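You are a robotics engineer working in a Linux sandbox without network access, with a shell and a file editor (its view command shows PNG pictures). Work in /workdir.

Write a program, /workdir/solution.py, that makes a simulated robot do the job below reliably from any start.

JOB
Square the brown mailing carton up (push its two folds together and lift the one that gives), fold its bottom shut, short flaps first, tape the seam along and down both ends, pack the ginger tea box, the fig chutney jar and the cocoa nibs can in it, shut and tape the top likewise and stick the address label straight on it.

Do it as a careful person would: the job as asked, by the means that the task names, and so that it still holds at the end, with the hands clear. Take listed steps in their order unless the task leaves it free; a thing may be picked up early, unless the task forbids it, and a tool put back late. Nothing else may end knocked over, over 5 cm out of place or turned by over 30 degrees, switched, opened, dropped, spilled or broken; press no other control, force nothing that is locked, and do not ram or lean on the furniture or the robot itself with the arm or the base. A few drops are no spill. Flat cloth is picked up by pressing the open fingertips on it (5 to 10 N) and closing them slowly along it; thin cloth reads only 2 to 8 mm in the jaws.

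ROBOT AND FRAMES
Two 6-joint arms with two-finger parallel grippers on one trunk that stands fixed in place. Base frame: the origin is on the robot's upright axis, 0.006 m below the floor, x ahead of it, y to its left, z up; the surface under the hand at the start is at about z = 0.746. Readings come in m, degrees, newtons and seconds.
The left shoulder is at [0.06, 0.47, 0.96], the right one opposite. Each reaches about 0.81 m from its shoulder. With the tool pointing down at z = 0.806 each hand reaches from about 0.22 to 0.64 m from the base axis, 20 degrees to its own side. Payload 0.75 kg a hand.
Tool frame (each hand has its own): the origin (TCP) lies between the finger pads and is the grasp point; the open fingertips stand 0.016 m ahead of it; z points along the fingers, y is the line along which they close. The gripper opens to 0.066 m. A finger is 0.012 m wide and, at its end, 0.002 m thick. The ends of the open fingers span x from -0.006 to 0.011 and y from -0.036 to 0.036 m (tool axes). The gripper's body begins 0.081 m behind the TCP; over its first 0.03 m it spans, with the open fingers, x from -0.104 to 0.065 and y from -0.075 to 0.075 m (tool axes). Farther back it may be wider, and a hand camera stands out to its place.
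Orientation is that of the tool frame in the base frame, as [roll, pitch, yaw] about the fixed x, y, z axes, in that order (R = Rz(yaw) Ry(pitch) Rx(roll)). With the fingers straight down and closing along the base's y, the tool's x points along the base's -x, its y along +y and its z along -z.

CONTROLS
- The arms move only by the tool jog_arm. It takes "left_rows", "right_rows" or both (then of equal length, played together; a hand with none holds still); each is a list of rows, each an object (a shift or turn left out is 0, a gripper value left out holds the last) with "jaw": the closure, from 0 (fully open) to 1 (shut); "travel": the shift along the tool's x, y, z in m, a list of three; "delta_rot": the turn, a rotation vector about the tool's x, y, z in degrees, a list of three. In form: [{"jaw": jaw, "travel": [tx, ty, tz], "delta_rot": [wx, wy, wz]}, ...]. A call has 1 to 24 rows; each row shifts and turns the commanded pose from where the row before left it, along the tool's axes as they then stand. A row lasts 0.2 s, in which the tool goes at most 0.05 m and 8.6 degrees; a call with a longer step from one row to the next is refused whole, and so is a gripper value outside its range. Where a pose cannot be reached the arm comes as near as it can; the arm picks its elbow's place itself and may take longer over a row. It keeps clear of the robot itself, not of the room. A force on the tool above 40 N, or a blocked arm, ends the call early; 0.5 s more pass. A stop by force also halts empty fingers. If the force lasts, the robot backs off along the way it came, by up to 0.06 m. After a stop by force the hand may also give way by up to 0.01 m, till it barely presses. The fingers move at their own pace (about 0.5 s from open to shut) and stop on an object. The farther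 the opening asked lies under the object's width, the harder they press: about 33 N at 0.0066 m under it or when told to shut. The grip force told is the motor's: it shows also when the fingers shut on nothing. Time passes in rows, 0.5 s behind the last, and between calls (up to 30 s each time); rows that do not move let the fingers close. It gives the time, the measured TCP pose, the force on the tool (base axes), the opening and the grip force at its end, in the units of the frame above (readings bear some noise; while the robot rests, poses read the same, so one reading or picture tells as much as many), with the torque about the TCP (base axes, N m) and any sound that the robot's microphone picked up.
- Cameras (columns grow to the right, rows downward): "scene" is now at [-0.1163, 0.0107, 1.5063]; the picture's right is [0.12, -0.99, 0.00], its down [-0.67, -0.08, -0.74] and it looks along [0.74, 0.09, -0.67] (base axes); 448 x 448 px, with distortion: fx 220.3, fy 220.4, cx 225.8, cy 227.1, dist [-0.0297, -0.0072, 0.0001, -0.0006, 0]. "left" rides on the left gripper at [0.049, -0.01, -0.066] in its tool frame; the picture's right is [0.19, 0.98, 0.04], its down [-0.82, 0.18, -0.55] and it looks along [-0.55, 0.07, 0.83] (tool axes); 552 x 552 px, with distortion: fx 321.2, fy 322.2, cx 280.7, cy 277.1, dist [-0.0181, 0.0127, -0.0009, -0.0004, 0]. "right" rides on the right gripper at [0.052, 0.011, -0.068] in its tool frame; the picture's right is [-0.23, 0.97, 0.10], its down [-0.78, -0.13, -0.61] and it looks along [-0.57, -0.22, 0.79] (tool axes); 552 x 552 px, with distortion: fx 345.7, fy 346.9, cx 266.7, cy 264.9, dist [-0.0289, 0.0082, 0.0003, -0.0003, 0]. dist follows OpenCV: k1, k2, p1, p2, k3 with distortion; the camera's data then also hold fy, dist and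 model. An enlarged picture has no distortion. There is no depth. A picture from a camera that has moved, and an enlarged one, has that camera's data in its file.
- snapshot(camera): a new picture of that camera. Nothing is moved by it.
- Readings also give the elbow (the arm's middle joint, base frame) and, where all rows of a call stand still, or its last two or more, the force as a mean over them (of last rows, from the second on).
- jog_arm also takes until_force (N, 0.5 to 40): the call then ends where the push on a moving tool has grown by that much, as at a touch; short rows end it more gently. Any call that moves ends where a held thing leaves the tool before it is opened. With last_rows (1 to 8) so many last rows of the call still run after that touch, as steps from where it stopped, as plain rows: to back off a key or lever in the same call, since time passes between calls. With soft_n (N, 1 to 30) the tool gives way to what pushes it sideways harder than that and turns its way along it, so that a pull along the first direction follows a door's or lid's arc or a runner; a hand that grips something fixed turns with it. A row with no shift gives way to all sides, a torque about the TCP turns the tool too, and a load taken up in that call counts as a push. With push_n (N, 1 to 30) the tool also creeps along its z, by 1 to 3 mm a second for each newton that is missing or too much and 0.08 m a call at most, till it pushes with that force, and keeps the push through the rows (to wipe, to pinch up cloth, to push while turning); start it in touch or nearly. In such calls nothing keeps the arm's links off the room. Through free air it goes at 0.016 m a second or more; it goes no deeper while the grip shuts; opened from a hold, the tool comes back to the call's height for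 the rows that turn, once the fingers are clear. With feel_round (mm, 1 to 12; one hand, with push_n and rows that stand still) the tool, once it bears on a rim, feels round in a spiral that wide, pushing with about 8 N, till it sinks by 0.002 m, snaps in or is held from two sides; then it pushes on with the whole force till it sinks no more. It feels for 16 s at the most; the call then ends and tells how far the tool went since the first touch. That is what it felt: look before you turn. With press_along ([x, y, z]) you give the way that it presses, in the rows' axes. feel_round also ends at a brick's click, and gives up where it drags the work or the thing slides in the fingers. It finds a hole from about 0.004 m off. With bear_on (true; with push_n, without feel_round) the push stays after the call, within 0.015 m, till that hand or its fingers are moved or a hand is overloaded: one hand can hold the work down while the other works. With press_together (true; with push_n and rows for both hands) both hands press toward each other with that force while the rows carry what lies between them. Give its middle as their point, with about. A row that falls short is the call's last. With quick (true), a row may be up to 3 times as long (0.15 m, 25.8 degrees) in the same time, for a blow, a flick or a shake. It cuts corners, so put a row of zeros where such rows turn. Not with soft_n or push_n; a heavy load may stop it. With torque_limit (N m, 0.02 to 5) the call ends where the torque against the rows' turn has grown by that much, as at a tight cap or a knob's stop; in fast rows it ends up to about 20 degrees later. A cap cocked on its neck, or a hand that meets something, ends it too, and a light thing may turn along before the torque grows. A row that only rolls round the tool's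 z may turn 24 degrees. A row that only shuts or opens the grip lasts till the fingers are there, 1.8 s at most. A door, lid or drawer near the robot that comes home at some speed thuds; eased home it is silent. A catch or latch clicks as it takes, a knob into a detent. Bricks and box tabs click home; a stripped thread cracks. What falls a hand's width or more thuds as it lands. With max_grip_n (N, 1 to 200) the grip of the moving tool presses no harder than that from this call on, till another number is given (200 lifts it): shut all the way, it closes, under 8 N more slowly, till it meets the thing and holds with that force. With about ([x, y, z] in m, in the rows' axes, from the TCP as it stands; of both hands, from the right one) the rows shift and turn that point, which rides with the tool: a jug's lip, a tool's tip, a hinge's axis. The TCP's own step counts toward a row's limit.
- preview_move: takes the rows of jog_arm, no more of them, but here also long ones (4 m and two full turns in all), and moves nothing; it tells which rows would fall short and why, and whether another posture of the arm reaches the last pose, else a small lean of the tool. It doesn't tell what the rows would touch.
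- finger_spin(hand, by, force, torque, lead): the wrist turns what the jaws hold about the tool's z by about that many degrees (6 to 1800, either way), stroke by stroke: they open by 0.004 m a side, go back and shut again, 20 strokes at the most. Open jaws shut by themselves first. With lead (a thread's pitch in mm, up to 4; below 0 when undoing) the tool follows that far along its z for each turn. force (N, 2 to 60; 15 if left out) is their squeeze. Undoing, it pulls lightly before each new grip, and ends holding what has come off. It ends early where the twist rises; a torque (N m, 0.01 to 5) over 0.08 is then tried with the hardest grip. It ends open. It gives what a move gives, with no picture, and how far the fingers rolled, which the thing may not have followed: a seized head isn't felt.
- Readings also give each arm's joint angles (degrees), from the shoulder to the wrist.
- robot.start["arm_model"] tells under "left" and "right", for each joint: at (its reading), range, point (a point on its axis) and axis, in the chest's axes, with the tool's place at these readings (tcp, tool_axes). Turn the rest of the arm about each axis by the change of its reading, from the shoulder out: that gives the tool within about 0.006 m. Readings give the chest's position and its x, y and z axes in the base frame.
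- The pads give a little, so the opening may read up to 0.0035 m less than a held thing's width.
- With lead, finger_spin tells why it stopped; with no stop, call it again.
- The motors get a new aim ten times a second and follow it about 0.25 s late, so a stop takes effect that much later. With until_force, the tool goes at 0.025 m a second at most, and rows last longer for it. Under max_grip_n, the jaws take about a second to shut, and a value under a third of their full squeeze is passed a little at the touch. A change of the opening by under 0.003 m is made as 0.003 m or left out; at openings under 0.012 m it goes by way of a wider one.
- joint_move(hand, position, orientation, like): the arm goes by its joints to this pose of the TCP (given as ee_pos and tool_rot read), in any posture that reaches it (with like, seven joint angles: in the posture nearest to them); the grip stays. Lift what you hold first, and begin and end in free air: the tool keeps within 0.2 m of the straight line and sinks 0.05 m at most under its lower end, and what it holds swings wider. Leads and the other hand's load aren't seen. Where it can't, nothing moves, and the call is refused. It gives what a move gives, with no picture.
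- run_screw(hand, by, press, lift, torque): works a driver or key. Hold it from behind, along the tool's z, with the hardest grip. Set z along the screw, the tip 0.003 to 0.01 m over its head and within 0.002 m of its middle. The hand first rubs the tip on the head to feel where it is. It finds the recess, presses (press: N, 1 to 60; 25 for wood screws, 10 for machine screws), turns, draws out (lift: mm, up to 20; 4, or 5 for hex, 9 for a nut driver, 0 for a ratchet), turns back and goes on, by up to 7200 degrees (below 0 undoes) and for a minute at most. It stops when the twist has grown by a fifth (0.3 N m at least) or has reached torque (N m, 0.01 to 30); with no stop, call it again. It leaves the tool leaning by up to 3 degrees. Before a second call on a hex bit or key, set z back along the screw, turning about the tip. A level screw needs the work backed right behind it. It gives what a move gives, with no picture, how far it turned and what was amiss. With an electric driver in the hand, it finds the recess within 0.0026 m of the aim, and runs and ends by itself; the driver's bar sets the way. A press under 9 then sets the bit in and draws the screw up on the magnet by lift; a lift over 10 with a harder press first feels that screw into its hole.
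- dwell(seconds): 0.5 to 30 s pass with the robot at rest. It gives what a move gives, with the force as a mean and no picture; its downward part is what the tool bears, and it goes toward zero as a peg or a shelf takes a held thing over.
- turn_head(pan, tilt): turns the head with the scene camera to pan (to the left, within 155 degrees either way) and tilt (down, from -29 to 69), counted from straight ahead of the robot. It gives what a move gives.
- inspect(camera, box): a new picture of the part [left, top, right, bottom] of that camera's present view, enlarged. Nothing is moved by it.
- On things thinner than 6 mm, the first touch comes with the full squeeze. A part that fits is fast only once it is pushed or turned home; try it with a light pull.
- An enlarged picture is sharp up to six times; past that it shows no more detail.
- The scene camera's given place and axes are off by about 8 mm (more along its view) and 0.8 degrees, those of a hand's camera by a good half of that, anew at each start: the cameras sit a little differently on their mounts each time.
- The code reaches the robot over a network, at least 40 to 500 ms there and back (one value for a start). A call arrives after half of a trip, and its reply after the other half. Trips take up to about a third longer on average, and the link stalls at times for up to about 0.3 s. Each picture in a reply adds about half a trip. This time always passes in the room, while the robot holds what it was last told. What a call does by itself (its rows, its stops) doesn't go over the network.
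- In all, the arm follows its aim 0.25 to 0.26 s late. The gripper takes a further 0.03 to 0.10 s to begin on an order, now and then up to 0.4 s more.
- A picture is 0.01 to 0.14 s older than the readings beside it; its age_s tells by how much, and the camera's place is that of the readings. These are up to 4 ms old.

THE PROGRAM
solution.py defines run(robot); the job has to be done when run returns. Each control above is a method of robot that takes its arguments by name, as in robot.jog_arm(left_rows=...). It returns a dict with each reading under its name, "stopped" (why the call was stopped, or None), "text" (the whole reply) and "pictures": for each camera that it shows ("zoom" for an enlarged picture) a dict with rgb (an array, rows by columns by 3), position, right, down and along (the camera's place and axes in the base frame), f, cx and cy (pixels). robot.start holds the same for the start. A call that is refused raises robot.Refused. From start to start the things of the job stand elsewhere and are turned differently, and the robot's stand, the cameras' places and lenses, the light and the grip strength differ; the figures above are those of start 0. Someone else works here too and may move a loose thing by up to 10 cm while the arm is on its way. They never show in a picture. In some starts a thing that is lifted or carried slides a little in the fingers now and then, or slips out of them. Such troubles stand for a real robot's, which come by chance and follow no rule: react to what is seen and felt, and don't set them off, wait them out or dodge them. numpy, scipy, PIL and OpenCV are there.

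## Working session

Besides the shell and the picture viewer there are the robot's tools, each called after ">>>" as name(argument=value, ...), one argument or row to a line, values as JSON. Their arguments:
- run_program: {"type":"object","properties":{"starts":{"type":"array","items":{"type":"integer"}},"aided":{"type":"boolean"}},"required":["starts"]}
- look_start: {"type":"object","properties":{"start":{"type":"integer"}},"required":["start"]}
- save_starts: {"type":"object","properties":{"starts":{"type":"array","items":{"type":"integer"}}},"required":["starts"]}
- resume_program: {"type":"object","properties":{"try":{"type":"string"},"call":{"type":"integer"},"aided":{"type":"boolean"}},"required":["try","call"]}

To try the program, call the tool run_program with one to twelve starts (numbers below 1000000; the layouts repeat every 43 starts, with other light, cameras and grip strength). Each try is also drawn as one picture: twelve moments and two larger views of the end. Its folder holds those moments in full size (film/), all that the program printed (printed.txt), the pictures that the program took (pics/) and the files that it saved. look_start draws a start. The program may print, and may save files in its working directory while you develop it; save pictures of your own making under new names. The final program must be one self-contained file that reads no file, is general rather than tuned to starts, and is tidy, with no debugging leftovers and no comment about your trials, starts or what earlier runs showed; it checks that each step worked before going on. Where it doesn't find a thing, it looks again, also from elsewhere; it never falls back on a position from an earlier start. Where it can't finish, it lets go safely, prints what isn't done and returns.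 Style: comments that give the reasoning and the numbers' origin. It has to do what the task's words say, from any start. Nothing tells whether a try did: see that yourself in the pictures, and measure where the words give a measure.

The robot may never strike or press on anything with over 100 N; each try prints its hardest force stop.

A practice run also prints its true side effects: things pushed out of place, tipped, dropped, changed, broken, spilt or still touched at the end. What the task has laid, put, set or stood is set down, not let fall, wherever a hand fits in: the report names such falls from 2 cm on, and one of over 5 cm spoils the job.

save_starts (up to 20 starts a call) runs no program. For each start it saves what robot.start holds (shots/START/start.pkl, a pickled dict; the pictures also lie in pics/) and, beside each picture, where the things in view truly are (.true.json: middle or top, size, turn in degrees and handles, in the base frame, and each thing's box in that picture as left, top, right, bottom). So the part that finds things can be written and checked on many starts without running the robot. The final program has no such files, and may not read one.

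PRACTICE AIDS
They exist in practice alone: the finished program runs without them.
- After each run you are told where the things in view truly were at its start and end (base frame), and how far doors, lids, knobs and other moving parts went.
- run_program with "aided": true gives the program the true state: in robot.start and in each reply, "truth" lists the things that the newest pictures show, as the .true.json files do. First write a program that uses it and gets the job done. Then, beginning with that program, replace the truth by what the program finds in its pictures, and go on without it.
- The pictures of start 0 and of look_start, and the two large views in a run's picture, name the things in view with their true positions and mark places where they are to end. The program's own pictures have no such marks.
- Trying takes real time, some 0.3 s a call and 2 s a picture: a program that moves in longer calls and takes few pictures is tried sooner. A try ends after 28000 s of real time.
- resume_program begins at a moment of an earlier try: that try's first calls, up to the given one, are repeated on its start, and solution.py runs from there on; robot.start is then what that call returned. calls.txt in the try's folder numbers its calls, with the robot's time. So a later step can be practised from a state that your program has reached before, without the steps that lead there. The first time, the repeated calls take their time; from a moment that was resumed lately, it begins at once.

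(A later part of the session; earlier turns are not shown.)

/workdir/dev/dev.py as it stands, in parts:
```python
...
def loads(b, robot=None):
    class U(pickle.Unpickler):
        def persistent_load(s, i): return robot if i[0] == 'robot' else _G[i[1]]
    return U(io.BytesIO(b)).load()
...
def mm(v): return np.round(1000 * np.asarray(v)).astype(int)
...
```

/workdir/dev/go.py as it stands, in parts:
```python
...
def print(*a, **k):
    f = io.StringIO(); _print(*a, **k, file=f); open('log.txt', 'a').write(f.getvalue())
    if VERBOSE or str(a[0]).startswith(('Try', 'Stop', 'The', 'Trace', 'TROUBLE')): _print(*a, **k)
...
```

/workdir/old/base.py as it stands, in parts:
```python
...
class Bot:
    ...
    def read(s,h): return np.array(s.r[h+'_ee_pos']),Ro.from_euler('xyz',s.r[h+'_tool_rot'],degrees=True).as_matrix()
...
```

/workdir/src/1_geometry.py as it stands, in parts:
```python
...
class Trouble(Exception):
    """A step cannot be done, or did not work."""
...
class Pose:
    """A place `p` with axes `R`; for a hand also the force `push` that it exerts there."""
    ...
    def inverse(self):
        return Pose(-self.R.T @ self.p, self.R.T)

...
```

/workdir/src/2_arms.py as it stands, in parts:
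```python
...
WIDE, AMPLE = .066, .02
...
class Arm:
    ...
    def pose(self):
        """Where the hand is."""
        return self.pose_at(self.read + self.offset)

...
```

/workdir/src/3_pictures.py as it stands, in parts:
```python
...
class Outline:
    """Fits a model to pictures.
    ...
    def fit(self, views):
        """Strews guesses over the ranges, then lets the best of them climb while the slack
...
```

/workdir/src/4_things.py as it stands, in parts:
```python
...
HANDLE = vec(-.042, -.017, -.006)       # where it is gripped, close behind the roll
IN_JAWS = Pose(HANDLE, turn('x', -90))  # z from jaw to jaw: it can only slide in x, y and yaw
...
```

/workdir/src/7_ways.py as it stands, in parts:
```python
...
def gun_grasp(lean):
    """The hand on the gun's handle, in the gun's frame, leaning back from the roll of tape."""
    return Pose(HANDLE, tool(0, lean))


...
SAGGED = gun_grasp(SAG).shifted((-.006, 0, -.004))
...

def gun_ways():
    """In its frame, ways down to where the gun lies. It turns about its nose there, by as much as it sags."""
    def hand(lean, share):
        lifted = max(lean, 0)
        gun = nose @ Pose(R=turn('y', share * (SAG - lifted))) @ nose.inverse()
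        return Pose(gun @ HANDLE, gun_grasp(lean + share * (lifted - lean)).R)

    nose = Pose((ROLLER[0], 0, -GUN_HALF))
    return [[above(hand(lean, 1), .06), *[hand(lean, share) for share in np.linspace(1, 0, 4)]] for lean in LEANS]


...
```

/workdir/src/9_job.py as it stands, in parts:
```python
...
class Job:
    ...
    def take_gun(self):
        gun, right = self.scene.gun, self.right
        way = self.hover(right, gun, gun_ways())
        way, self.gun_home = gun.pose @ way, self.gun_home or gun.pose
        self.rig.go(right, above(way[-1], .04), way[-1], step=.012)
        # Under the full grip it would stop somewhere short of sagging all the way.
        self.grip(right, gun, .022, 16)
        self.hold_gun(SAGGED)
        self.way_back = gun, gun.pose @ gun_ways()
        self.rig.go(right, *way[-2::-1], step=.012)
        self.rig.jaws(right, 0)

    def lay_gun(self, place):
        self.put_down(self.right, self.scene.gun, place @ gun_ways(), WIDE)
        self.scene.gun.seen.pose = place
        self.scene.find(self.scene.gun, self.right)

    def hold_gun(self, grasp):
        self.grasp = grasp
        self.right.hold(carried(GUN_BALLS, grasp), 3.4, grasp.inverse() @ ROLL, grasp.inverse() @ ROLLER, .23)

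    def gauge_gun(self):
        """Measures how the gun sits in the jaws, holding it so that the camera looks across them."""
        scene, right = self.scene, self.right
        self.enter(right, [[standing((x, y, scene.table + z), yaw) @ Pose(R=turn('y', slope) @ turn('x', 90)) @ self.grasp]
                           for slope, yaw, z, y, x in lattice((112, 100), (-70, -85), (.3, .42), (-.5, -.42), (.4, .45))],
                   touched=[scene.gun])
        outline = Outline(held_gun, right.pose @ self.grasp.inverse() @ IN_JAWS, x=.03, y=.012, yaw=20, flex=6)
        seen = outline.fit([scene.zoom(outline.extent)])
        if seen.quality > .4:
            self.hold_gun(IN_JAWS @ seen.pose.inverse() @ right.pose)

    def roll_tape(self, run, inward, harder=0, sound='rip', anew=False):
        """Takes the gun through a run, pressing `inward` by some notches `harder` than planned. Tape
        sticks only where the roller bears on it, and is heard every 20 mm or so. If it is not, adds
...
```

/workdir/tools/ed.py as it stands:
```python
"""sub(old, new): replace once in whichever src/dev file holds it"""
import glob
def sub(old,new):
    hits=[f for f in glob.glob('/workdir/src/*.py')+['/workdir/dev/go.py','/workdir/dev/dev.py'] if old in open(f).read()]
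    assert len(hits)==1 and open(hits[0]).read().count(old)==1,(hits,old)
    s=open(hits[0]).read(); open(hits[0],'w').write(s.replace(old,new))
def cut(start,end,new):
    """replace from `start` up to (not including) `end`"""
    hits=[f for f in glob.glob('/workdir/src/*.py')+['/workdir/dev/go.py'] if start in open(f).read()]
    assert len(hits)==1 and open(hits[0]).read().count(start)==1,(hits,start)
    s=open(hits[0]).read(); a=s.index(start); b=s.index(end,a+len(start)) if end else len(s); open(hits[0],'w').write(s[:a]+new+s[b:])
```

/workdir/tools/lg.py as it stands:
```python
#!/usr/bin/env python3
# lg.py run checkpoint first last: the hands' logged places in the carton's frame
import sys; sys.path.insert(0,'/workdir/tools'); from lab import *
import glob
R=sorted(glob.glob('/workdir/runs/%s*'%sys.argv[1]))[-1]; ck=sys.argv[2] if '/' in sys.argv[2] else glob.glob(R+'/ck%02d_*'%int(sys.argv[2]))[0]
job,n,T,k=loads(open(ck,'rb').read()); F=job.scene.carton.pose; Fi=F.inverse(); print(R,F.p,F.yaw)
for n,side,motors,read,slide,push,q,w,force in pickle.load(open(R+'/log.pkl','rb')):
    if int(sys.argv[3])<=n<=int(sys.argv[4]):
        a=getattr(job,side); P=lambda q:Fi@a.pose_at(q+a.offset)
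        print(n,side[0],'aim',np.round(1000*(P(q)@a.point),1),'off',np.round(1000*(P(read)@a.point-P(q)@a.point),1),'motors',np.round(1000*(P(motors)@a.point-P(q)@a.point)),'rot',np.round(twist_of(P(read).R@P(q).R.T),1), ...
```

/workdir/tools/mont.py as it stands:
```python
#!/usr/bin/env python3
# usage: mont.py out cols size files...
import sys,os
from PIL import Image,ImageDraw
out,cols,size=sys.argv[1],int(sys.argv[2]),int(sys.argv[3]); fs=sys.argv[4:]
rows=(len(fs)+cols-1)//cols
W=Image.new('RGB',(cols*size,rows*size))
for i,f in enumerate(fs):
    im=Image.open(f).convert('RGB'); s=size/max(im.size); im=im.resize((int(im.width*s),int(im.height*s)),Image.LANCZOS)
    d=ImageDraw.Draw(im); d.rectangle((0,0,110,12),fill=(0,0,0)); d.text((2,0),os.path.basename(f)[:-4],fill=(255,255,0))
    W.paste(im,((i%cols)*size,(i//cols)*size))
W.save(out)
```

View /tmp/m.jpg

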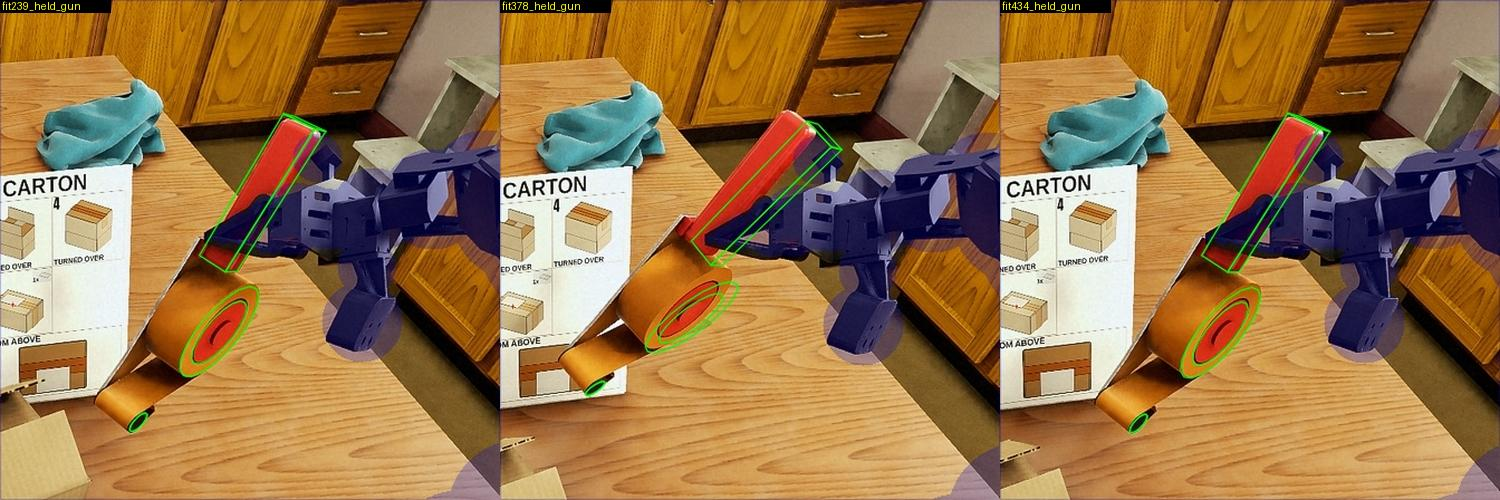

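```bash
cd /workdir && cat src/3_pictures.py | sed -n 60,167p; cat > /tmp/q.py <<'P'
import sys,glob; sys.path.insert(0,'/workdir/tools'); from lab import *
for f in sorted(glob.glob('/workdir/runs/083*/fits.pkl')+glob.glob('/workdir/runs/077*/fits.pkl')):
    for n,model,frame,rng,views,T in loads(open(f,'rb').read()):
        if model.__name__=='held_gun':
            o=[]
            for y in (.012,.028):
                r=Outline(model,frame,x=.03,y=y,yaw=20,flex=6).fit(views); d=frame.inverse()@r.pose
                o.append('q%.2f %s %.0f flex %.0f'%(r.quality,mm(d.p)[:2],d.yaw,r.flex))
            print(f[14:24],n,*o,sep=' | ')
P
OMP_NUM_THREADS=1 python3 /tmp/q.py
```

```text
        lab = cv2.GaussianBlur(lab, (0, 0), 1)
        across, down = (cv2.Sobel(lab, -1, *order) for order in ((1, 0), (0, 1)))
        a, b = (cv2.GaussianBlur(part.sum(2), (0, 0), 1.5)
                for part in (2 * across * down, across ** 2 - down ** 2))
        direction = np.degrees(np.arctan2(a, b)) / 2 + 90
        found = [cv2.Canny(np.int16(10 * across), np.int16(10 * down), limit, 1.5 * limit, L2gradient=True)
                 for limit in (70, 200)]
        return np.array([np.dstack([cv2.distanceTransform(np.uint8((edge == 0) | (abs(wrapped(direction - angle, 180)) > 17)),
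                                                          cv2.DIST_L2, 3) for edge in found])
                         for angle in np.arange(DIRECTIONS) * 180 / DIRECTIONS]).clip(0, 1000)


class Outline:
    """Fits a model to pictures.

    A model is a function of its sizes that gives lines (colour or None, corners). A closed line
    is a face, and counts only from the side from which it runs anticlockwise. The model stands
    in `frame`, moved by x, y and yaw; `ranges` gives each of these and each size to be found,
    as (least, most) or as one number for either way. Without a yaw, the thing is round and
    its model is turned towards each camera.
    """

    def __init__(self, model, frame, **ranges):
        self.model, self.frame, self.names = model, frame, list(ranges)
        low, high = np.transpose([span if np.ndim(span) else (-span, span) for span in ranges.values()])
        self.middle, self.half = (low + high) / 2, (high - low) / 2
        self.dice = np.random.default_rng(0)
        lines, self.extent = self.corners(self.dice.uniform(-1, 1, (100, len(low))), ZERO)
        ends = np.cumsum([len(line) for _, line in lines])
        self.lines = [(colour, line[0] is line[-1], end - len(line), end - 1)
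                      for (colour, line), end in zip(lines, ends)]
        # Some 150 samples, spread evenly along the lines.
        lengths = norm(np.diff(self.extent, axis=1), axis=2).mean(0)
        lengths[ends[:-1] - 1] = 0
        counts = np.ceil(130 * lengths / lengths.sum()).astype(int)
        self.sides = np.repeat(np.arange(len(counts)), counts)
        self.shares = np.concatenate([(np.arange(n) + .5) / n for n in counts if n])[:, None]

    def values(self, guesses):
        """Guesses run from -1 to 1 over each range."""
        return dict(zip(self.names, (self.middle + self.half * guesses).T))

    def corners(self, guesses, eye):
        sizes = self.values(guesses)
        away = (self.frame.p - eye) @ self.frame.R
        x, y, yaw = (np.reshape(sizes.pop(name, unset), (-1, 1))
                     for name, unset in (('x', 0), ('y', 0), ('yaw', atan2(away[1], away[0]))))
        lines = self.model(**sizes)
        local = np.empty((3, len(guesses), sum(len(line) for _, line in lines)))
        for k, corner in enumerate(corner for _, line in lines for corner in line):
            local[0, :, k], local[1, :, k], local[2, :, k] = corner
        u, v, w = local
        return lines, self.frame @ np.dstack([x + u * cos(yaw) - v * sin(yaw),
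                                              y + u * sin(yaw) + v * cos(yaw), w])

    def score(self, view, guesses, slack, unseen):
        """For each guess, the share of its outline that lies within about `slack` of an edge,
        less for wrong colours. Hidden parts count as poor, with the weight `unseen`."""
        pixels = view.project(self.corners(guesses, view.camera.p)[1])
        steps = np.diff(pixels, axis=1)
        weight, colours = np.ones(steps.shape[:2]), []
        for colour, closed, first, last in self.lines:
            points, runs = pixels[:, first:last], steps[:, first:last]
            if closed:
                area = (points[..., 1] * runs[..., 0] - points[..., 0] * runs[..., 1]).sum(1)
                weight[area < 0, first:last] = 0
            if colour:
                inside = .75 * points + .25 * points.mean(1, keepdims=True)
                colours.append(view.likeness(colour, inside[:, ::1 + (last - first) // 8]).mean(1))
        direction = np.rint(atan2(steps[..., 1], steps[..., 0]) * DIRECTIONS / 180).astype(int) % DIRECTIONS
        at = view.index(pixels[:, self.sides] + steps[:, self.sides] * self.shares)
        off = view.edges[(direction[:, self.sides], *at)] / np.float32(max(1.5, slack * view.scale(self.frame.p)))
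        near, hidden = 1 / (1 + off ** 2), view.hidden[at]
        weight = weight[:, self.sides] * np.where(hidden, unseen, 1) + 1e-9
        share = (np.where(hidden, .3, (near[..., 0] + near[..., 1]) / 2) * weight).sum(1) / weight.sum(1)
        return share - .4 * (1 - np.mean(colours or [1], 0))

    def fit(self, views):
        """Strews guesses over the ranges, then lets the best of them climb while the slack
        shrinks. Gives the pose, the sizes and the quality (0 to 1) of the winner."""
        def scores(guesses, slack, unseen=.5):
            return np.mean([self.score(view, guesses, slack, unseen) for view in views], 0)

        n = len(self.names)
        seen = np.hstack([view.project(self.corners(np.eye(n + 1, n) / 100, view.camera.p)[1])
                          / view.scale(self.frame.p) for view in views])
        moves = 100 * (seen[:-1] - seen[-1]).reshape(n, -1)

        def strides(slack):
            """Changes of a guess that move the outline by about the slack."""
            return np.linalg.cholesky(np.linalg.inv(moves @ moves.T / seen.shape[1] / slack ** 2 + np.eye(n)))

        slack = max(.006, norm(self.extent[0].std(0)) / 8)
        count = int(np.clip(np.prod(1.5 / np.diag(strides(slack))), 1000, 40000))
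        guesses = self.dice.uniform(-1, 1, (count, n))
        marks = np.concatenate([scores(guesses[k:k + 1000], slack) for k in range(0, count, 1000)])
        for slack, keep in zip(np.geomspace(slack, .0004, 30), np.geomspace(80, 4, 30).astype(int)):
            shape = (keep, 10 + 500 // keep, n)
            jumps = .6 * self.dice.standard_t(2, shape) * self.dice.integers(0, 2, shape)
            jumps[:, 0] = 0
            tries = np.clip(guesses[np.argsort(-marks)[:keep], None] + jumps @ strides(slack).T, -1, 1)
            marks = scores(tries.reshape(-1, n), slack).reshape(shape[:2])
            guesses, marks = tries[np.arange(keep), marks.argmax(1)], marks.max(1)
        self.best = guesses[[marks.argmax()]]
        sizes = self.values(self.best[0])
        x, y, yaw = (sizes.pop(name, 0) for name in ('x', 'y', 'yaw'))
        return SimpleNamespace(pose=self.frame @ standing((x, y, 0), yaw), **sizes,
                               quality=scores(self.best, .0025, unseen=.15)[0])
077_start1 | 162 | q0.75 [6 1] 3 flex -0 | q0.75 [6 1] 3 flex -1
077_start1 | 203 | q0.75 [3 3] 1 flex 4 | q0.76 [2 3] 2 flex 4
077_start5 | 180 | q0.66 [-3  0] 1 flex -0 | q0.66 [-3  0] 1 flex -0
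077_start5 | 221 | q0.64 [-2  2] 4 flex -2 | q0.64 [-2  2] 4 flex -2
077_start5 | 262 | q0.64 [-2  1] 3 flex -1 | q0.64 [-2  1] 3 flex -1
077_start7 | 176 | q0.74 [14  4] 5 flex -1 | q0.74 [14  4] 5 flex -1
077_start7 | 198 | q0.74 [14  5] 5 flex -0 | q0.74 [14  5] 5 flex -0
083_start1 | 173 | q0.61 [ 0 -4] 0 flex -3 | q0.61 [ 0 -4] 0 flex -3
083_start1 | 211 | q0.61 [ 1 -4] 1 flex -3 | q0.61 [ 1 -4] 1 flex -3
083_start2 | 164 | q0.74 [12  2] 3 flex -0 | q0.74 [12  2] 3 flex -0
083_start2 | 358 | q0.74 [10  2] 1 flex -1 | q0.74 [10  2] 1 flex -1
083_start3 | 181 | q0.48 [1 1] 3 flex -3 | q0.48 [1 1] 3 flex -4
083_start4 | 185 | q0.63 [ 2 -5] 0 flex -2 | q0.63 [ 2 -5] 0 flex -1
083_start4 | 225 | q0.65 [1 0] 1 flex -2 | q0.66 [2 0] 1 flex -3
083_start4 | 264 | q0.65 [ 2 -1] 1 flex -1 | q0.65 [ 2 -1] 1 flex -1
083_start5 | 239 | q0.62 [-4  1] 1 flex -1 | q0.63 [-4  1] 1 flex -1
083_start5 | 378 | q0.35 [-7 12] 17 flex -0 | q0.60 [-9 27] 13 flex -1
083_start5 | 434 | q0.63 [-4  0] 2 flex -0 | q0.63 [-4  0] 2 flex -1
```

```bash
cd /workdir && python3 - <<'P'
import sys; sys.path.insert(0,'tools')
from ed import *
sub("""def gun_ways():
    \"\"\"In its frame, ways down to where the gun lies. It turns about its nose there, by as much as it sags.\"\"\"""","""def gun_ways(grasp=SAGGED):
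    \"\"\"In its frame, ways down to where the gun lies. It turns about its nose there, by as much as it sags.\"\"\"""")
sub("return Pose(gun @ HANDLE, gun_grasp(lean + share * (lifted - lean)).R)","return Pose(gun @ HANDLE, gun_grasp(lean + share * (lifted - lean)).R) @ SAGGED.inverse() @ grasp")
sub("""        self.way_back = gun, gun.pose @ gun_ways()
""","")
sub("place @ gun_ways(), WIDE)\n        self.scene.gun.seen","place @ gun_ways(self.grasp), WIDE)\n        self.scene.gun.seen")
sub("""        self.grasp = grasp
""","""        self.grasp, self.way_back = grasp, (self.scene.gun, self.scene.gun.pose @ gun_ways(grasp))
""")
sub("x=.03, y=.012, yaw=20, flex=6)","x=.03, y=.035, yaw=20, flex=6)")
sub("""            self.hold_gun(IN_JAWS @ seen.pose.inverse() @ right.pose)
""","""            self.hold_gun(IN_JAWS @ seen.pose.inverse() @ right.pose)
        if self.grasp.p[2] > SAGGED.p[2] + .012:
            raise Trouble('the gun has slid out to the fingertips')
""")
P
sed -n 14,60p runs/083_start5/log.txt | cut -c1-210; cat src/8_plan.py
```

```text
  63 look can q0.97 (0.365 0.005 -90) moved [-1  0] width=0.0534 height=0.0736 err [ 0 -3] 0 [0.052, 0.052, 0.074]
  64 look jar q0.93 (0.413 -0.092 -90) moved [-3  0] width=0.0527 height=0.0662 err [ 0 -2] 0 [0.052, 0.052, 0.066]
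== 1 square the carton up n=65 t=146
  spot (0.335 -0.230 -80) 0.006 ['gin', 'coc', 'fig'] 4s
  spot (0.352 -0.234 -83) 0.013 ['gin', 'coc', 'fig'] 1s
  67 look tape_gun(hand) q0.57 (0.334 -0.754 -66) moved [-2  1]  err [-3  0] 0 
  68 look tape_gun q0.59 (0.342 -0.761 -65) moved [ 6 -6]  err [ 5 -7] 1 
  69 look tape_gun q0.57 (0.342 -0.762 -65) moved [ 0 -1]  err [ 5 -8] 1 
  72 look tape_gun q0.81 (0.336 -0.755 -67) moved [0 0]  err [-1 -1] -1 
  74 grip right off [1 0 1] width 22.0
   TXT 79 stopped in row 16 (right hand): the force on the tool passed its limit at 42 N (the readings are from after the stop); the commanded pose is now the measured on
TROUBLE n=79 square_up make_room clear lay_gun put_down trace _logged_play play: a move was stopped: stopped in row 16 (right hand): the force on the tool passed its limit at 42 N (the readings are from after t
Trying again, as a move was stopped: stopped in row 16 (right hand): the force on the tool passed its limit at 42 N (the readings are from after the stop); the commanded pose is now the measured one.
  spot (0.352 -0.234 -83) 0.013 ['gin', 'coc', 'fig'] 1s
  92 look tape_gun(hand) q0.57 (0.344 -0.762 -68) moved [ 9 -7]  err [0 0] -1 
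  93 look tape_gun q0.56 (0.347 -0.770 -66) moved [ 12 -16]  err [ 3 -8] 1 
  94 look tape_gun q0.56 (0.352 -0.768 -64) moved [5 2]  err [ 8 -6] 3 
  97 look tape_gun q0.80 (0.343 -0.762 -68) moved [ 7 -8]  err [-1  0] -1 
  99 grip right off [1 0 0] width 22.0
  107 look tape_gun(hand) q0.55 (0.390 -0.775 -68) moved [5 5]  err [2 0] -2 
  108 look tape_gun q0.47 (0.401 -0.776 -60) moved [15  4]  err [13 -1] 6 
  109 look tape_gun q0.48 (0.400 -0.773 -60) moved [-1  3]  err [12  2] 6 
  112 look tape_gun q0.81 (0.387 -0.776 -67) moved [1 3]  err [-1 -1] -1 
  113 enter right 0.008 #0 [ 57.  50.  40.   0.  90. 147.] ['pick', 'hover']
  116 look can(hand) q0.82 (0.365 0.003 -90) moved [-1 -3] width=0.0567 height=0.0669 err [ 0 -5] 0 [0.052, 0.052, 0.074]
  117 grip right off [-3  1 -1] width 51.5
  125 look can(hand) q0.73 (0.540 -0.281 22) moved [ 0 -1] width=0.058 height=0.0633 err [ 3 -3] 0 [0.052, 0.052, 0.074]
  128 look tea_box(hand) q0.97 (0.265 -0.011 -122) moved [-5 -2] length=0.0862 width=0.0471 height=0.0525 err [-1 -4] -0 [0.083, 0.044, 0.062]
  129 grip left off [0 0 0] width 43.4
  138 look tea_box(hand) q0.95 (0.398 0.078 59) moved [-2 -2] length=0.0839 width=0.0435 height=0.0655 err [-1 -4] -0 [0.083, 0.044, 0.062]
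  142 look jar(hand) q0.91 (0.413 -0.093 -90) moved [1 0] width=0.0528 height=0.0655 err [ 0 -3] 0 [0.052, 0.052, 0.066]
  143 grip right off [-2 -3 -4] width 43.4
  150 look jar(hand) q0.89 (0.538 -0.163 33) moved [-2 -3] width=0.0526 height=0.0664 err [ 0 -4] 0 [0.052, 0.052, 0.066]
  152 look flat_carton q0.90 (0.367 -0.339 -85) moved [0 0] 
        true tilt 0 yaw -85.0 mid [ 0.375 -0.412  0.745] bbf=0 btf=0 bw=178 fbf=0 ftf=0 lbf=0 ltf=0 lw=2
  155 look flat_carton q0.27 (0.334 -0.238 -75) moved [-18  -4] 
        true tilt 0 yaw -61.0 mid [ 0.357 -0.312  0.745] bbf=0 btf=0 bw=178 fbf=0 ftf=0 lbf=0 ltf=0 lw=2
  156 look flat_carton q0.89 (0.320 -0.248 -61) moved [-32 -14] 
        true tilt 0 yaw -61.0 mid [ 0.357 -0.312  0.745] bbf=0 btf=0 bw=178 fbf=0 ftf=0 lbf=0 ltf=0 lw=2
  157 look flat_carton q0.89 (0.319 -0.249 -61) moved [-1  0] 
        true tilt 0 yaw -61.0 mid [ 0.357 -0.312  0.745] bbf=0 btf=0 bw=178 fbf=0 ftf=0 lbf=0 ltf=0 lw=2
  spot (0.349 -0.234 -83) 0.013 [] 0s
  159 look flat_carton q0.89 (0.319 -0.249 -61) moved [0 0] 
        true tilt 0 yaw -61.0 mid [ 0.357 -0.312  0.745] bbf=0 btf=0 bw=178 fbf=0 ftf=0 lbf=0 ltf=0 lw=2
  162 look flat_carton q0.31 (0.335 -0.237 -75) moved [-14  -3] 
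        true tilt 0 yaw -62.0 mid [ 0.355 -0.31   0.745] bbf=0 btf=0 bw=178 fbf=0 ftf=0 lbf=0 ltf=0 lw=2
  163 look flat_carton q0.89 (0.320 -0.246 -63) moved [-29 -12] 
# -------------------------------------------------------------------- choosing where to work

def points_in(blocks):
    return np.vstack([pose @ lattice(*[np.linspace(-h, h, 2 + int(h / .017)) for h in half])
                      for pose, half in blocks])


def gap_to(blocks, balls):
    return (distance_to(blocks, balls[:, :3]) - balls[:, 3]).min(initial=1)


def in_way(thing, balls):
    return gap_to(thing.blocks(), balls) < .008


def apart(a, b):
    """How far two places are from each other; a turn counts like the way of the carton's end."""
    return norm(a.p - b.p) + END * np.radians(abs(wrapped(a.yaw - b.yaw)))


def best_spot(scene, spots, cost, foot, shapes, needs, enough):
    """The spot for the carton with the most room and reach to spare, less its cost.

    Given in the spot's frame, the points `foot` have to be on the table and the blocks `shapes`
    have to be free; each of `needs` is an arm, the ways of which it has to manage one, its jaws'
    width and its load. Loose things in the way only count against a spot, as they can be moved.
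    Gives the pose, its margin, and the balls that carton and arms take up near the table.
    """
    loose = {scene.gun: .014, **{good: .0015 for good in scene.goods}}
    fixed, body = scene.blocks(scene.carton, *loose), points_in(shapes)
    best = SimpleNamespace(score=-1, margin=-1)
    for spot in sorted(spots, key=cost):
        least, points = max(best.score + cost(spot), -.002), spot @ body
        if least >= enough:
            break
        margin = min(enough, scene.on_table(spot @ foot) + .01, distance_to(fixed, points).min() + .01,
                     distance_to(BODY, points[body[:, 2] > .02]).min(initial=1))
        balls = [np.column_stack([points, np.zeros(len(points))])]
        for arm, ways, width, load in needs:
            if margin > least:
                choice = arm.choose(spot @ ways, BODY + fixed, enough=enough, width=width, load=load)
                margin = min(margin, choice.margin)
                middles, radii = arm.balls(choice.path, width, load)
                balls += [np.column_stack([posture, radii]) for posture in middles]
        if margin > least:
            balls = np.vstack(balls)
            balls = balls[balls[:, 2] - balls[:, 3] < scene.table + .11]
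            score = margin - cost(spot) - sum(bother for thing, bother in loose.items() if in_way(thing, balls))
            if score > best.score:
                best = SimpleNamespace(pose=spot, score=score, margin=margin, balls=balls)
    if best.margin < -.002:
        raise Trouble('there is no spot with room enough to work on the carton')
    return best


def rolling_needs(arms, start, roll, end, part=slice(None)):
    return [(arm, [way[part] for way in ways], width, NOTHING)
            for arm, ways, width in zip(arms, rolling(start @ roll[0], end @ roll[1], roll[2]), (WIDE, 0))]


def working_spot(scene):
    """Where the standing carton is folded, taped, turned over, packed and labelled. The tape gun
    leaves the least choice: it needs the seam some 0.17 m to the left of the right shoulder."""
    left, right = arms = scene.rig.arms
    grasp, needs = SAGGED, []
    for rim in (BOTTOM_UP, UPRIGHT):
        needs += [(right, [sum(taping(rim, grasp).values(), [])], .022, carried(GUN_BALLS, grasp)),
                  (left, cornering(rim), 0, NOTHING), (left, straddling(rim), WIDE, NOTHING)]
        needs += [(arm, ways, WIDE, NOTHING) for arm, ways in zip(arms * 2, folding(rim))]
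    needs += rolling_needs(arms, Pose(), STAND_UP, Pose(), slice(-5, None))
    needs += rolling_needs(arms, Pose(), LAY_DOWN, ON_ITS_SIDE) + rolling_needs(arms, ON_ITS_SIDE, SET_UPRIGHT, Pose())
    needs += [(right, [packing(good.name, packing_grasps(good)[0])], WIDE, NOTHING) for good in scene.goods]
    needs += [(left, [labelling(PINCHES[0])], 0, NOTHING)]
    spots = [standing((x, y, scene.table), yaw) for x, y, yaw in
             lattice(np.arange(.32, .47, .015), np.arange(-.32, -.1, .015), range(-96, -60, 4))]
    # The gun may be laid aside for a time, but in the end it needs its own place again.
    right_end = lattice((END,), (-SIDE, 0, SIDE), (.03,))
    spots = [spot for spot in spots if distance_to(scene.gun.blocks(), spot @ right_end).min() > .03]
    return best_spot(scene, spots, lambda spot: 0, lattice((-END, END), (-SIDE, SIDE), (0,)),
                     [block(Pose(), (-END, -SIDE - .02, 0), (END, TUBE - .015, .18))], needs, AMPLE)


def dragging(x, angles=((90, 0), (180, 0), (0, 0))):
    """Ways to press on the flat carton, which is 0.008 m thick at its left fold and 0.012 m
    from its first crease on."""
    hands = [touching((x, 0, ramp(x, (-.08, .04), (.008, .012))), tool(*hand), HEEL, -6 * Z) for hand in angles]
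    return [[above(pose, .09), pose] for pose in hands]


def flat_spot(scene, turns, shapes, needs):
    """The best spot among those to which the flat carton can slide straight, with one of `turns`."""
    here, flat = scene.carton.pose, flat_room(None)
    fixed, body = scene.feeder.blocks() + scene.leaflet.blocks(), points_in(flat)

    def swept(spot):
        return np.vstack([pose @ body for pose in here.toward(spot, (0, .33, .66, 1))])

    def cost(spot):
        return 0 if spot is here else .005 + .03 * apart(spot, here)

    least = min(.006, distance_to(fixed, here @ body).min() - .001)
    spots = [standing(here.p + (x, y, 0), here.yaw + yaw)
             for x, y, yaw in lattice(np.arange(-.12, .1, .015), np.arange(-.09, .22, .015), turns)]
    spots = [here] + [spot for spot in spots if distance_to(fixed, swept(spot)).min() > least]
    best = best_spot(scene, spots, cost, lattice((-END, END + .05), (-WALL / 2, WALL / 2), (0,)), flat + shapes, needs, .013)
    best.balls = np.vstack([best.balls, np.pad(swept(best.pose), ((0, 0), (0, 1)))])
    return best


def opening_spot(scene):
    """Where the flat carton can be squared up, and then be taken between the hands."""
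    arms = scene.rig.arms
    needs = [(arm, [way], WIDE, NOTHING) for arm, way in zip(arms, opening())]
    needs += rolling_needs(arms, Pose(X * .015), STAND_UP, Pose(), slice(4))
    return flat_spot(scene, np.arange(-104, -75, 7) - scene.carton.pose.yaw,
                     [block(Pose(), (-END - .06, -TUBE, .05), (END + WIDTH, TUBE, WIDTH))], needs)


def places_for(scene, good, keep_clear, work):
    """Free places for an article, outside the balls `keep_clear` and a finger's room from the other
    goods. Those come first from which the right hand can pack it into a carton at `work`."""
    right, others = scene.rig.right, scene.blocks(good)
    goods = [part for other in scene.goods if other is not good for part in other.blocks()]
    carton = [block(work, (-END, -SIDE, 0), (END, SIDE, UPRIGHT + FLAP))]
    radius = norm(good.blocks()[0][1][:2]) if good.turned else good.seen.width / 2
    ranked = []
    for point in lattice(np.arange(.24, .66, .02), np.arange(-.6, .4, .02), (scene.table,)):
        column = point + np.outer((0, .03, .06), Z)
        place = standing(point, atan2(*(point - right.shoulder.p)[1::-1]))
        if (scene.on_table([point]) > .03 and distance_to(BODY + others, column).min() > radius + .02
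                and distance_to(goods, column).min() > radius + .04 and gap_to(good.blocks(place), keep_clear) > .02):
            far = norm(point - right.shoulder.p)
            margin = -1 if far > .72 else right.choose(place @ descents(packing_grasps(good)), width=WIDE, load=NOTHING,
                                                       blocks=BODY + carton + scene.blocks(good, scene.carton)).margin
            ranked.append((.001 * far - np.clip(margin, .003, .015), place))
    ranked.sort(key=lambda entry: entry[0])
    return [place @ standing(ZERO, yaw) for _, place in ranked for yaw in range(0, 360, 180 if good.turned else 60)]


def place_for_gun(scene, keep_clear):
    """The nearest free place for the tape gun, outside the balls `keep_clear`."""
    gun, others = scene.gun, BODY + scene.blocks(scene.gun)
    body, foot = points_in(gun_room(None)), np.array([ROLL, ROLLER, HANDLE])
    places = [standing(gun.pose.p + (x, y, 0), gun.pose.yaw + yaw)
              for x, y, yaw in lattice(np.arange(-.2, .21, .025), np.arange(-.25, .11, .025), range(-180, 180, 20))]
    for place in sorted(places, key=lambda place: apart(place, gun.pose)):
        if (scene.on_table(place @ foot) > .005 and distance_to(others, place @ body).min() > .02
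                and gap_to(gun.blocks(place), keep_clear) > .018
                and scene.rig.right.choose(place @ gun_ways(), others, width=WIDE).margin > .008):
            return place
    raise Trouble('there is no free place for the tape gun')
```

```bash
cd /workdir && tools/lg.py 083_start5 1 73 90 | cut -c1-170; python3 tools/mont.py /tmp/m.jpg 3 500 runs/083_start5/fit067_tape_gun.jpg runs/083_start5/fit069_tape_gun.jpg runs/083_start5/fit072_tape_gun.jpg runs/083_start5/fit107_tape_gun.jpg runs/083_start2/fit261*.jpg runs/083_start2/fit264*.jpg; sed -n 107,124p runs/083_start2/log.txt | cut -c1-170; sed -n 60,90p runs/083_start5/log.txt | grep -v "true tilt" | cut -c1-170
```

```text
/workdir/runs/083_start5 [ 0.3671 -0.339   0.738 ] -84.8457722875322
74 r aim [381.6 -96.5   7.6] off [-0.3  0.6  0.5] motors [4. 5. 3.] rot [-0.1  0.2  0.1] push [0. 0. 0.] felt [ 4.   5.5 -5.8]
75 r aim [381.6 -96.5   7.6] off [1.2 1.2 0.9] motors [4. 5. 3.] rot [-0.  -0.  -0.1] push [0. 0. 0.] felt [ 4.3  3.4 -4.6]
76 r aim [384.8 -95.4  86.7] off [2.1 1.  0.2] motors [ 9.  8. 17.] rot [ 0.1  0.3 -0.2] push [0. 0. 0.] felt [ 0.1  0.5 10. ]
77 r aim [384.8 -95.4  86.7] off [3.8 1.  1.6] motors [ 9.  8. 17.] rot [ 0.2 -0.3 -0.4] push [0. 0. 0.] felt [-5.9 -5.3  8.5]
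78 r aim [430.9 -96.6 131. ] off [4.5 1.8 3.1] motors [9. 5. 9.] rot [ 0.5 -0.6 -0.2] push [0. 0. 0.] felt [9.2 6.  3.2]
79 r aim [ 428.5 -101.3   33.4] off [0. 0. 0.] motors [0. 0. 0.] rot [0. 0. 0.] push [0. 0. 0.] felt [  2.   -0.1 -12.2]
80 r aim [ 423.4 -105.2   92.4] off [3.4 1.6 7.6] motors [13.  7. 20.] rot [ 0.3 -0.9 -0.1] push [0. 0. 0.] felt [ 1.   0.5 12.5]
82 r aim [ 424.7 -105.2  127.5] off [ 1.6  1.2 -1. ] motors [11.  6. 21.] rot [ 0.2  0.  -0. ] push [0. 0. 0.] felt [-0.3 -0.3 12.4]
83 l aim [-814.3    2.   365.2] off [-2.6  2.6 -2.6] motors [-0.  2.  4.] rot [-0.9 -0.1 -0.4] push [0. 0. 0.] felt [1.3 8.  9.4]
85 l aim [-812.1    2.8  306. ] off [-0.8  0.5  0.3] motors [-0. -1.  5.] rot [-0.3  0.1 -0.2] push [0. 0. 0.] felt [ -1.  -10.7  -6.2]
86 r aim [384.8 -95.4  86.7] off [0.1 1.5 0.2] motors [0. 4. 3.] rot [ 0.1 -0.1  0.2] push [0. 0. 0.] felt [-1.6 -1.  -0.9]
87 r aim [381.6 -96.5   7.6] off [13.1  7.2 21.9] motors [-6. -1. -3.] rot [ 2.1 -3.  -0.3] push [ 0.   0.  -4.4] felt [  1.9   9.1 -30.8]
88 r aim [381.6 -96.5   7.6] off [-4.4 -0.6 -3.6] motors [-6. -1. -3.] rot [-0.1  1.  -0.1] push [ 0.   0.  -4.4] felt [-1.7 -1.7 -2.7]
89 r aim [384.8 -95.4  86.7] off [ 0.2 -0.5 -0.9] motors [ 7.  5. 13.] rot [0.3 0.1 0. ] push [0. 0. 0.] felt [1.  0.7 6.3]
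90 r aim [ 298.9 -147.6  326. ] off [ 0.2 -0.4  0.7] motors [-0. -0. 10.] rot [ 0.2 -0.1  0.2] push [0. 0. 0.] felt [ 0.1 -0.5  7.3]
== 5 lay the carton down n=248 t=720
  258 look lying_carton q0.65 (0.324 -0.235 -75) moved [-1  1] skew=89.1
        true tilt 0 yaw -75.0 mid [ 0.325 -0.231  0.826] bbf=90 btf=0 bw=90 fbf=90 ftf=1 lbf=90 ltf=-0 lw=90 rbf=90 rtf=0 rw=90
  259 look lying_carton q0.64 (0.326 -0.236 -77) moved [0 0] skew=89.9
        true tilt 0 yaw -75.0 mid [ 0.325 -0.231  0.826] bbf=90 btf=0 bw=90 fbf=90 ftf=1 lbf=90 ltf=-0 lw=90 rtf=0 rw=90
  260 look lying_carton q0.65 (0.324 -0.235 -76) moved [-2  2] skew=90.2
        true tilt 0 yaw -75.0 mid [ 0.325 -0.231  0.826] bbf=90 btf=0 bw=90 fbf=90 ftf=1 lbf=90 ltf=-0 lw=90 rtf=0 rw=90
  261 look taped_carton q0.34 (0.352 -0.226 -76) moved [-11  -5] skew=93.7
        true tilt 0 yaw -75.0 mid [ 0.325 -0.231  0.826] bbf=90 btf=0 bw=90 fbf=90 ftf=1 lbf=90 ltf=-0 lw=90 rtf=0 rw=90
  262 look taped_carton q0.36 (0.481 -0.221 -104) moved [119   0] skew=94.1
        true tilt 0 yaw -75.0 mid [ 0.325 -0.231  0.826] bbf=90 btf=0 bw=90 fbf=90 ftf=1 lbf=90 ltf=-0 lw=90 rtf=0 rw=90
  263 look taped_carton q0.38 (0.476 -0.220 -104) moved [-5  1] skew=94.4
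        true tilt 0 yaw -75.0 mid [ 0.325 -0.231  0.826] bbf=90 btf=0 bw=90 fbf=90 ftf=1 lbf=90 ltf=-0 lw=90 rtf=0 rw=90
  264 look lying_carton q0.67 (0.325 -0.236 -76) moved [-1  0] skew=90.6
        true tilt 0 yaw -75.0 mid [ 0.325 -0.231  0.826] bbf=90 btf=0 bw=90 fbf=90 ftf=1 lbf=90 ltf=-0 lw=90 rtf=0 rw=90
== 6 set it upright n=264 t=750
  272 look standing_carton q0.82 (0.346 -0.228 -76) moved [-4  2] skew=92.1 left=-1.48 right=-3.97 near=0.648 far=-2.34
        true tilt 90 yaw -75.0 mid [ 0.349 -0.223  0.799] bbf=90 btf=0 bw=90 fbf=90 ftf=1 lbf=90 ltf=-0 lw=90 rbf=90 rtf=0 rw=90
  163 look flat_carton q0.89 (0.320 -0.246 -63) moved [-29 -12] 
  164 look flat_carton q0.88 (0.320 -0.246 -63) moved [0 0] 
  spot (0.350 -0.231 -83) 0.013 [] 0s
  166 look flat_carton q0.89 (0.320 -0.245 -63) moved [0 0] 
  169 look flat_carton q0.40 (0.336 -0.233 -75) moved [-14  -2] 
  170 look flat_carton q0.89 (0.329 -0.239 -67) moved [-20  -8] 
  171 look flat_carton q0.88 (0.329 -0.239 -67) moved [0 0] 
  spot (0.344 -0.224 -83) 0.013 [] 0s
  171 enter left 0.008 #1 [-75.  56.  47.  21.  48. -38.] ['drag', 'enter_carton']
  175 look flat_carton q0.86 (0.328 -0.240 -67) moved [-2 -1] 
  178 look flat_carton q0.86 (0.347 -0.223 -80) moved [3 1] 
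  spot (0.347 -0.223 -80) 0.012 [] 0s
  182 look flat_carton q0.88 (0.347 -0.223 -80) moved [0 0] 
  192 look lying_carton q0.82 (0.349 -0.244 -81) moved [-2 -2] skew=89.8
== 2 stand it up n=192 t=502
  201 look standing_carton q0.84 (0.332 -0.229 -81) moved [-3  1] skew=92.1 left=-0.244 right=-2.54 near=2.33 far=-4.42
== 3 fold the bottom shut n=201 t=532
  202 look standing_carton q0.84 (0.332 -0.229 -81) moved [0 0] skew=91.8 near=4.71 far=-4.64
  213 enter left 0.005 #1 [-53.  49.  38. -34.  45. -48.] ['<genexpr>', 'enter_carton']
```

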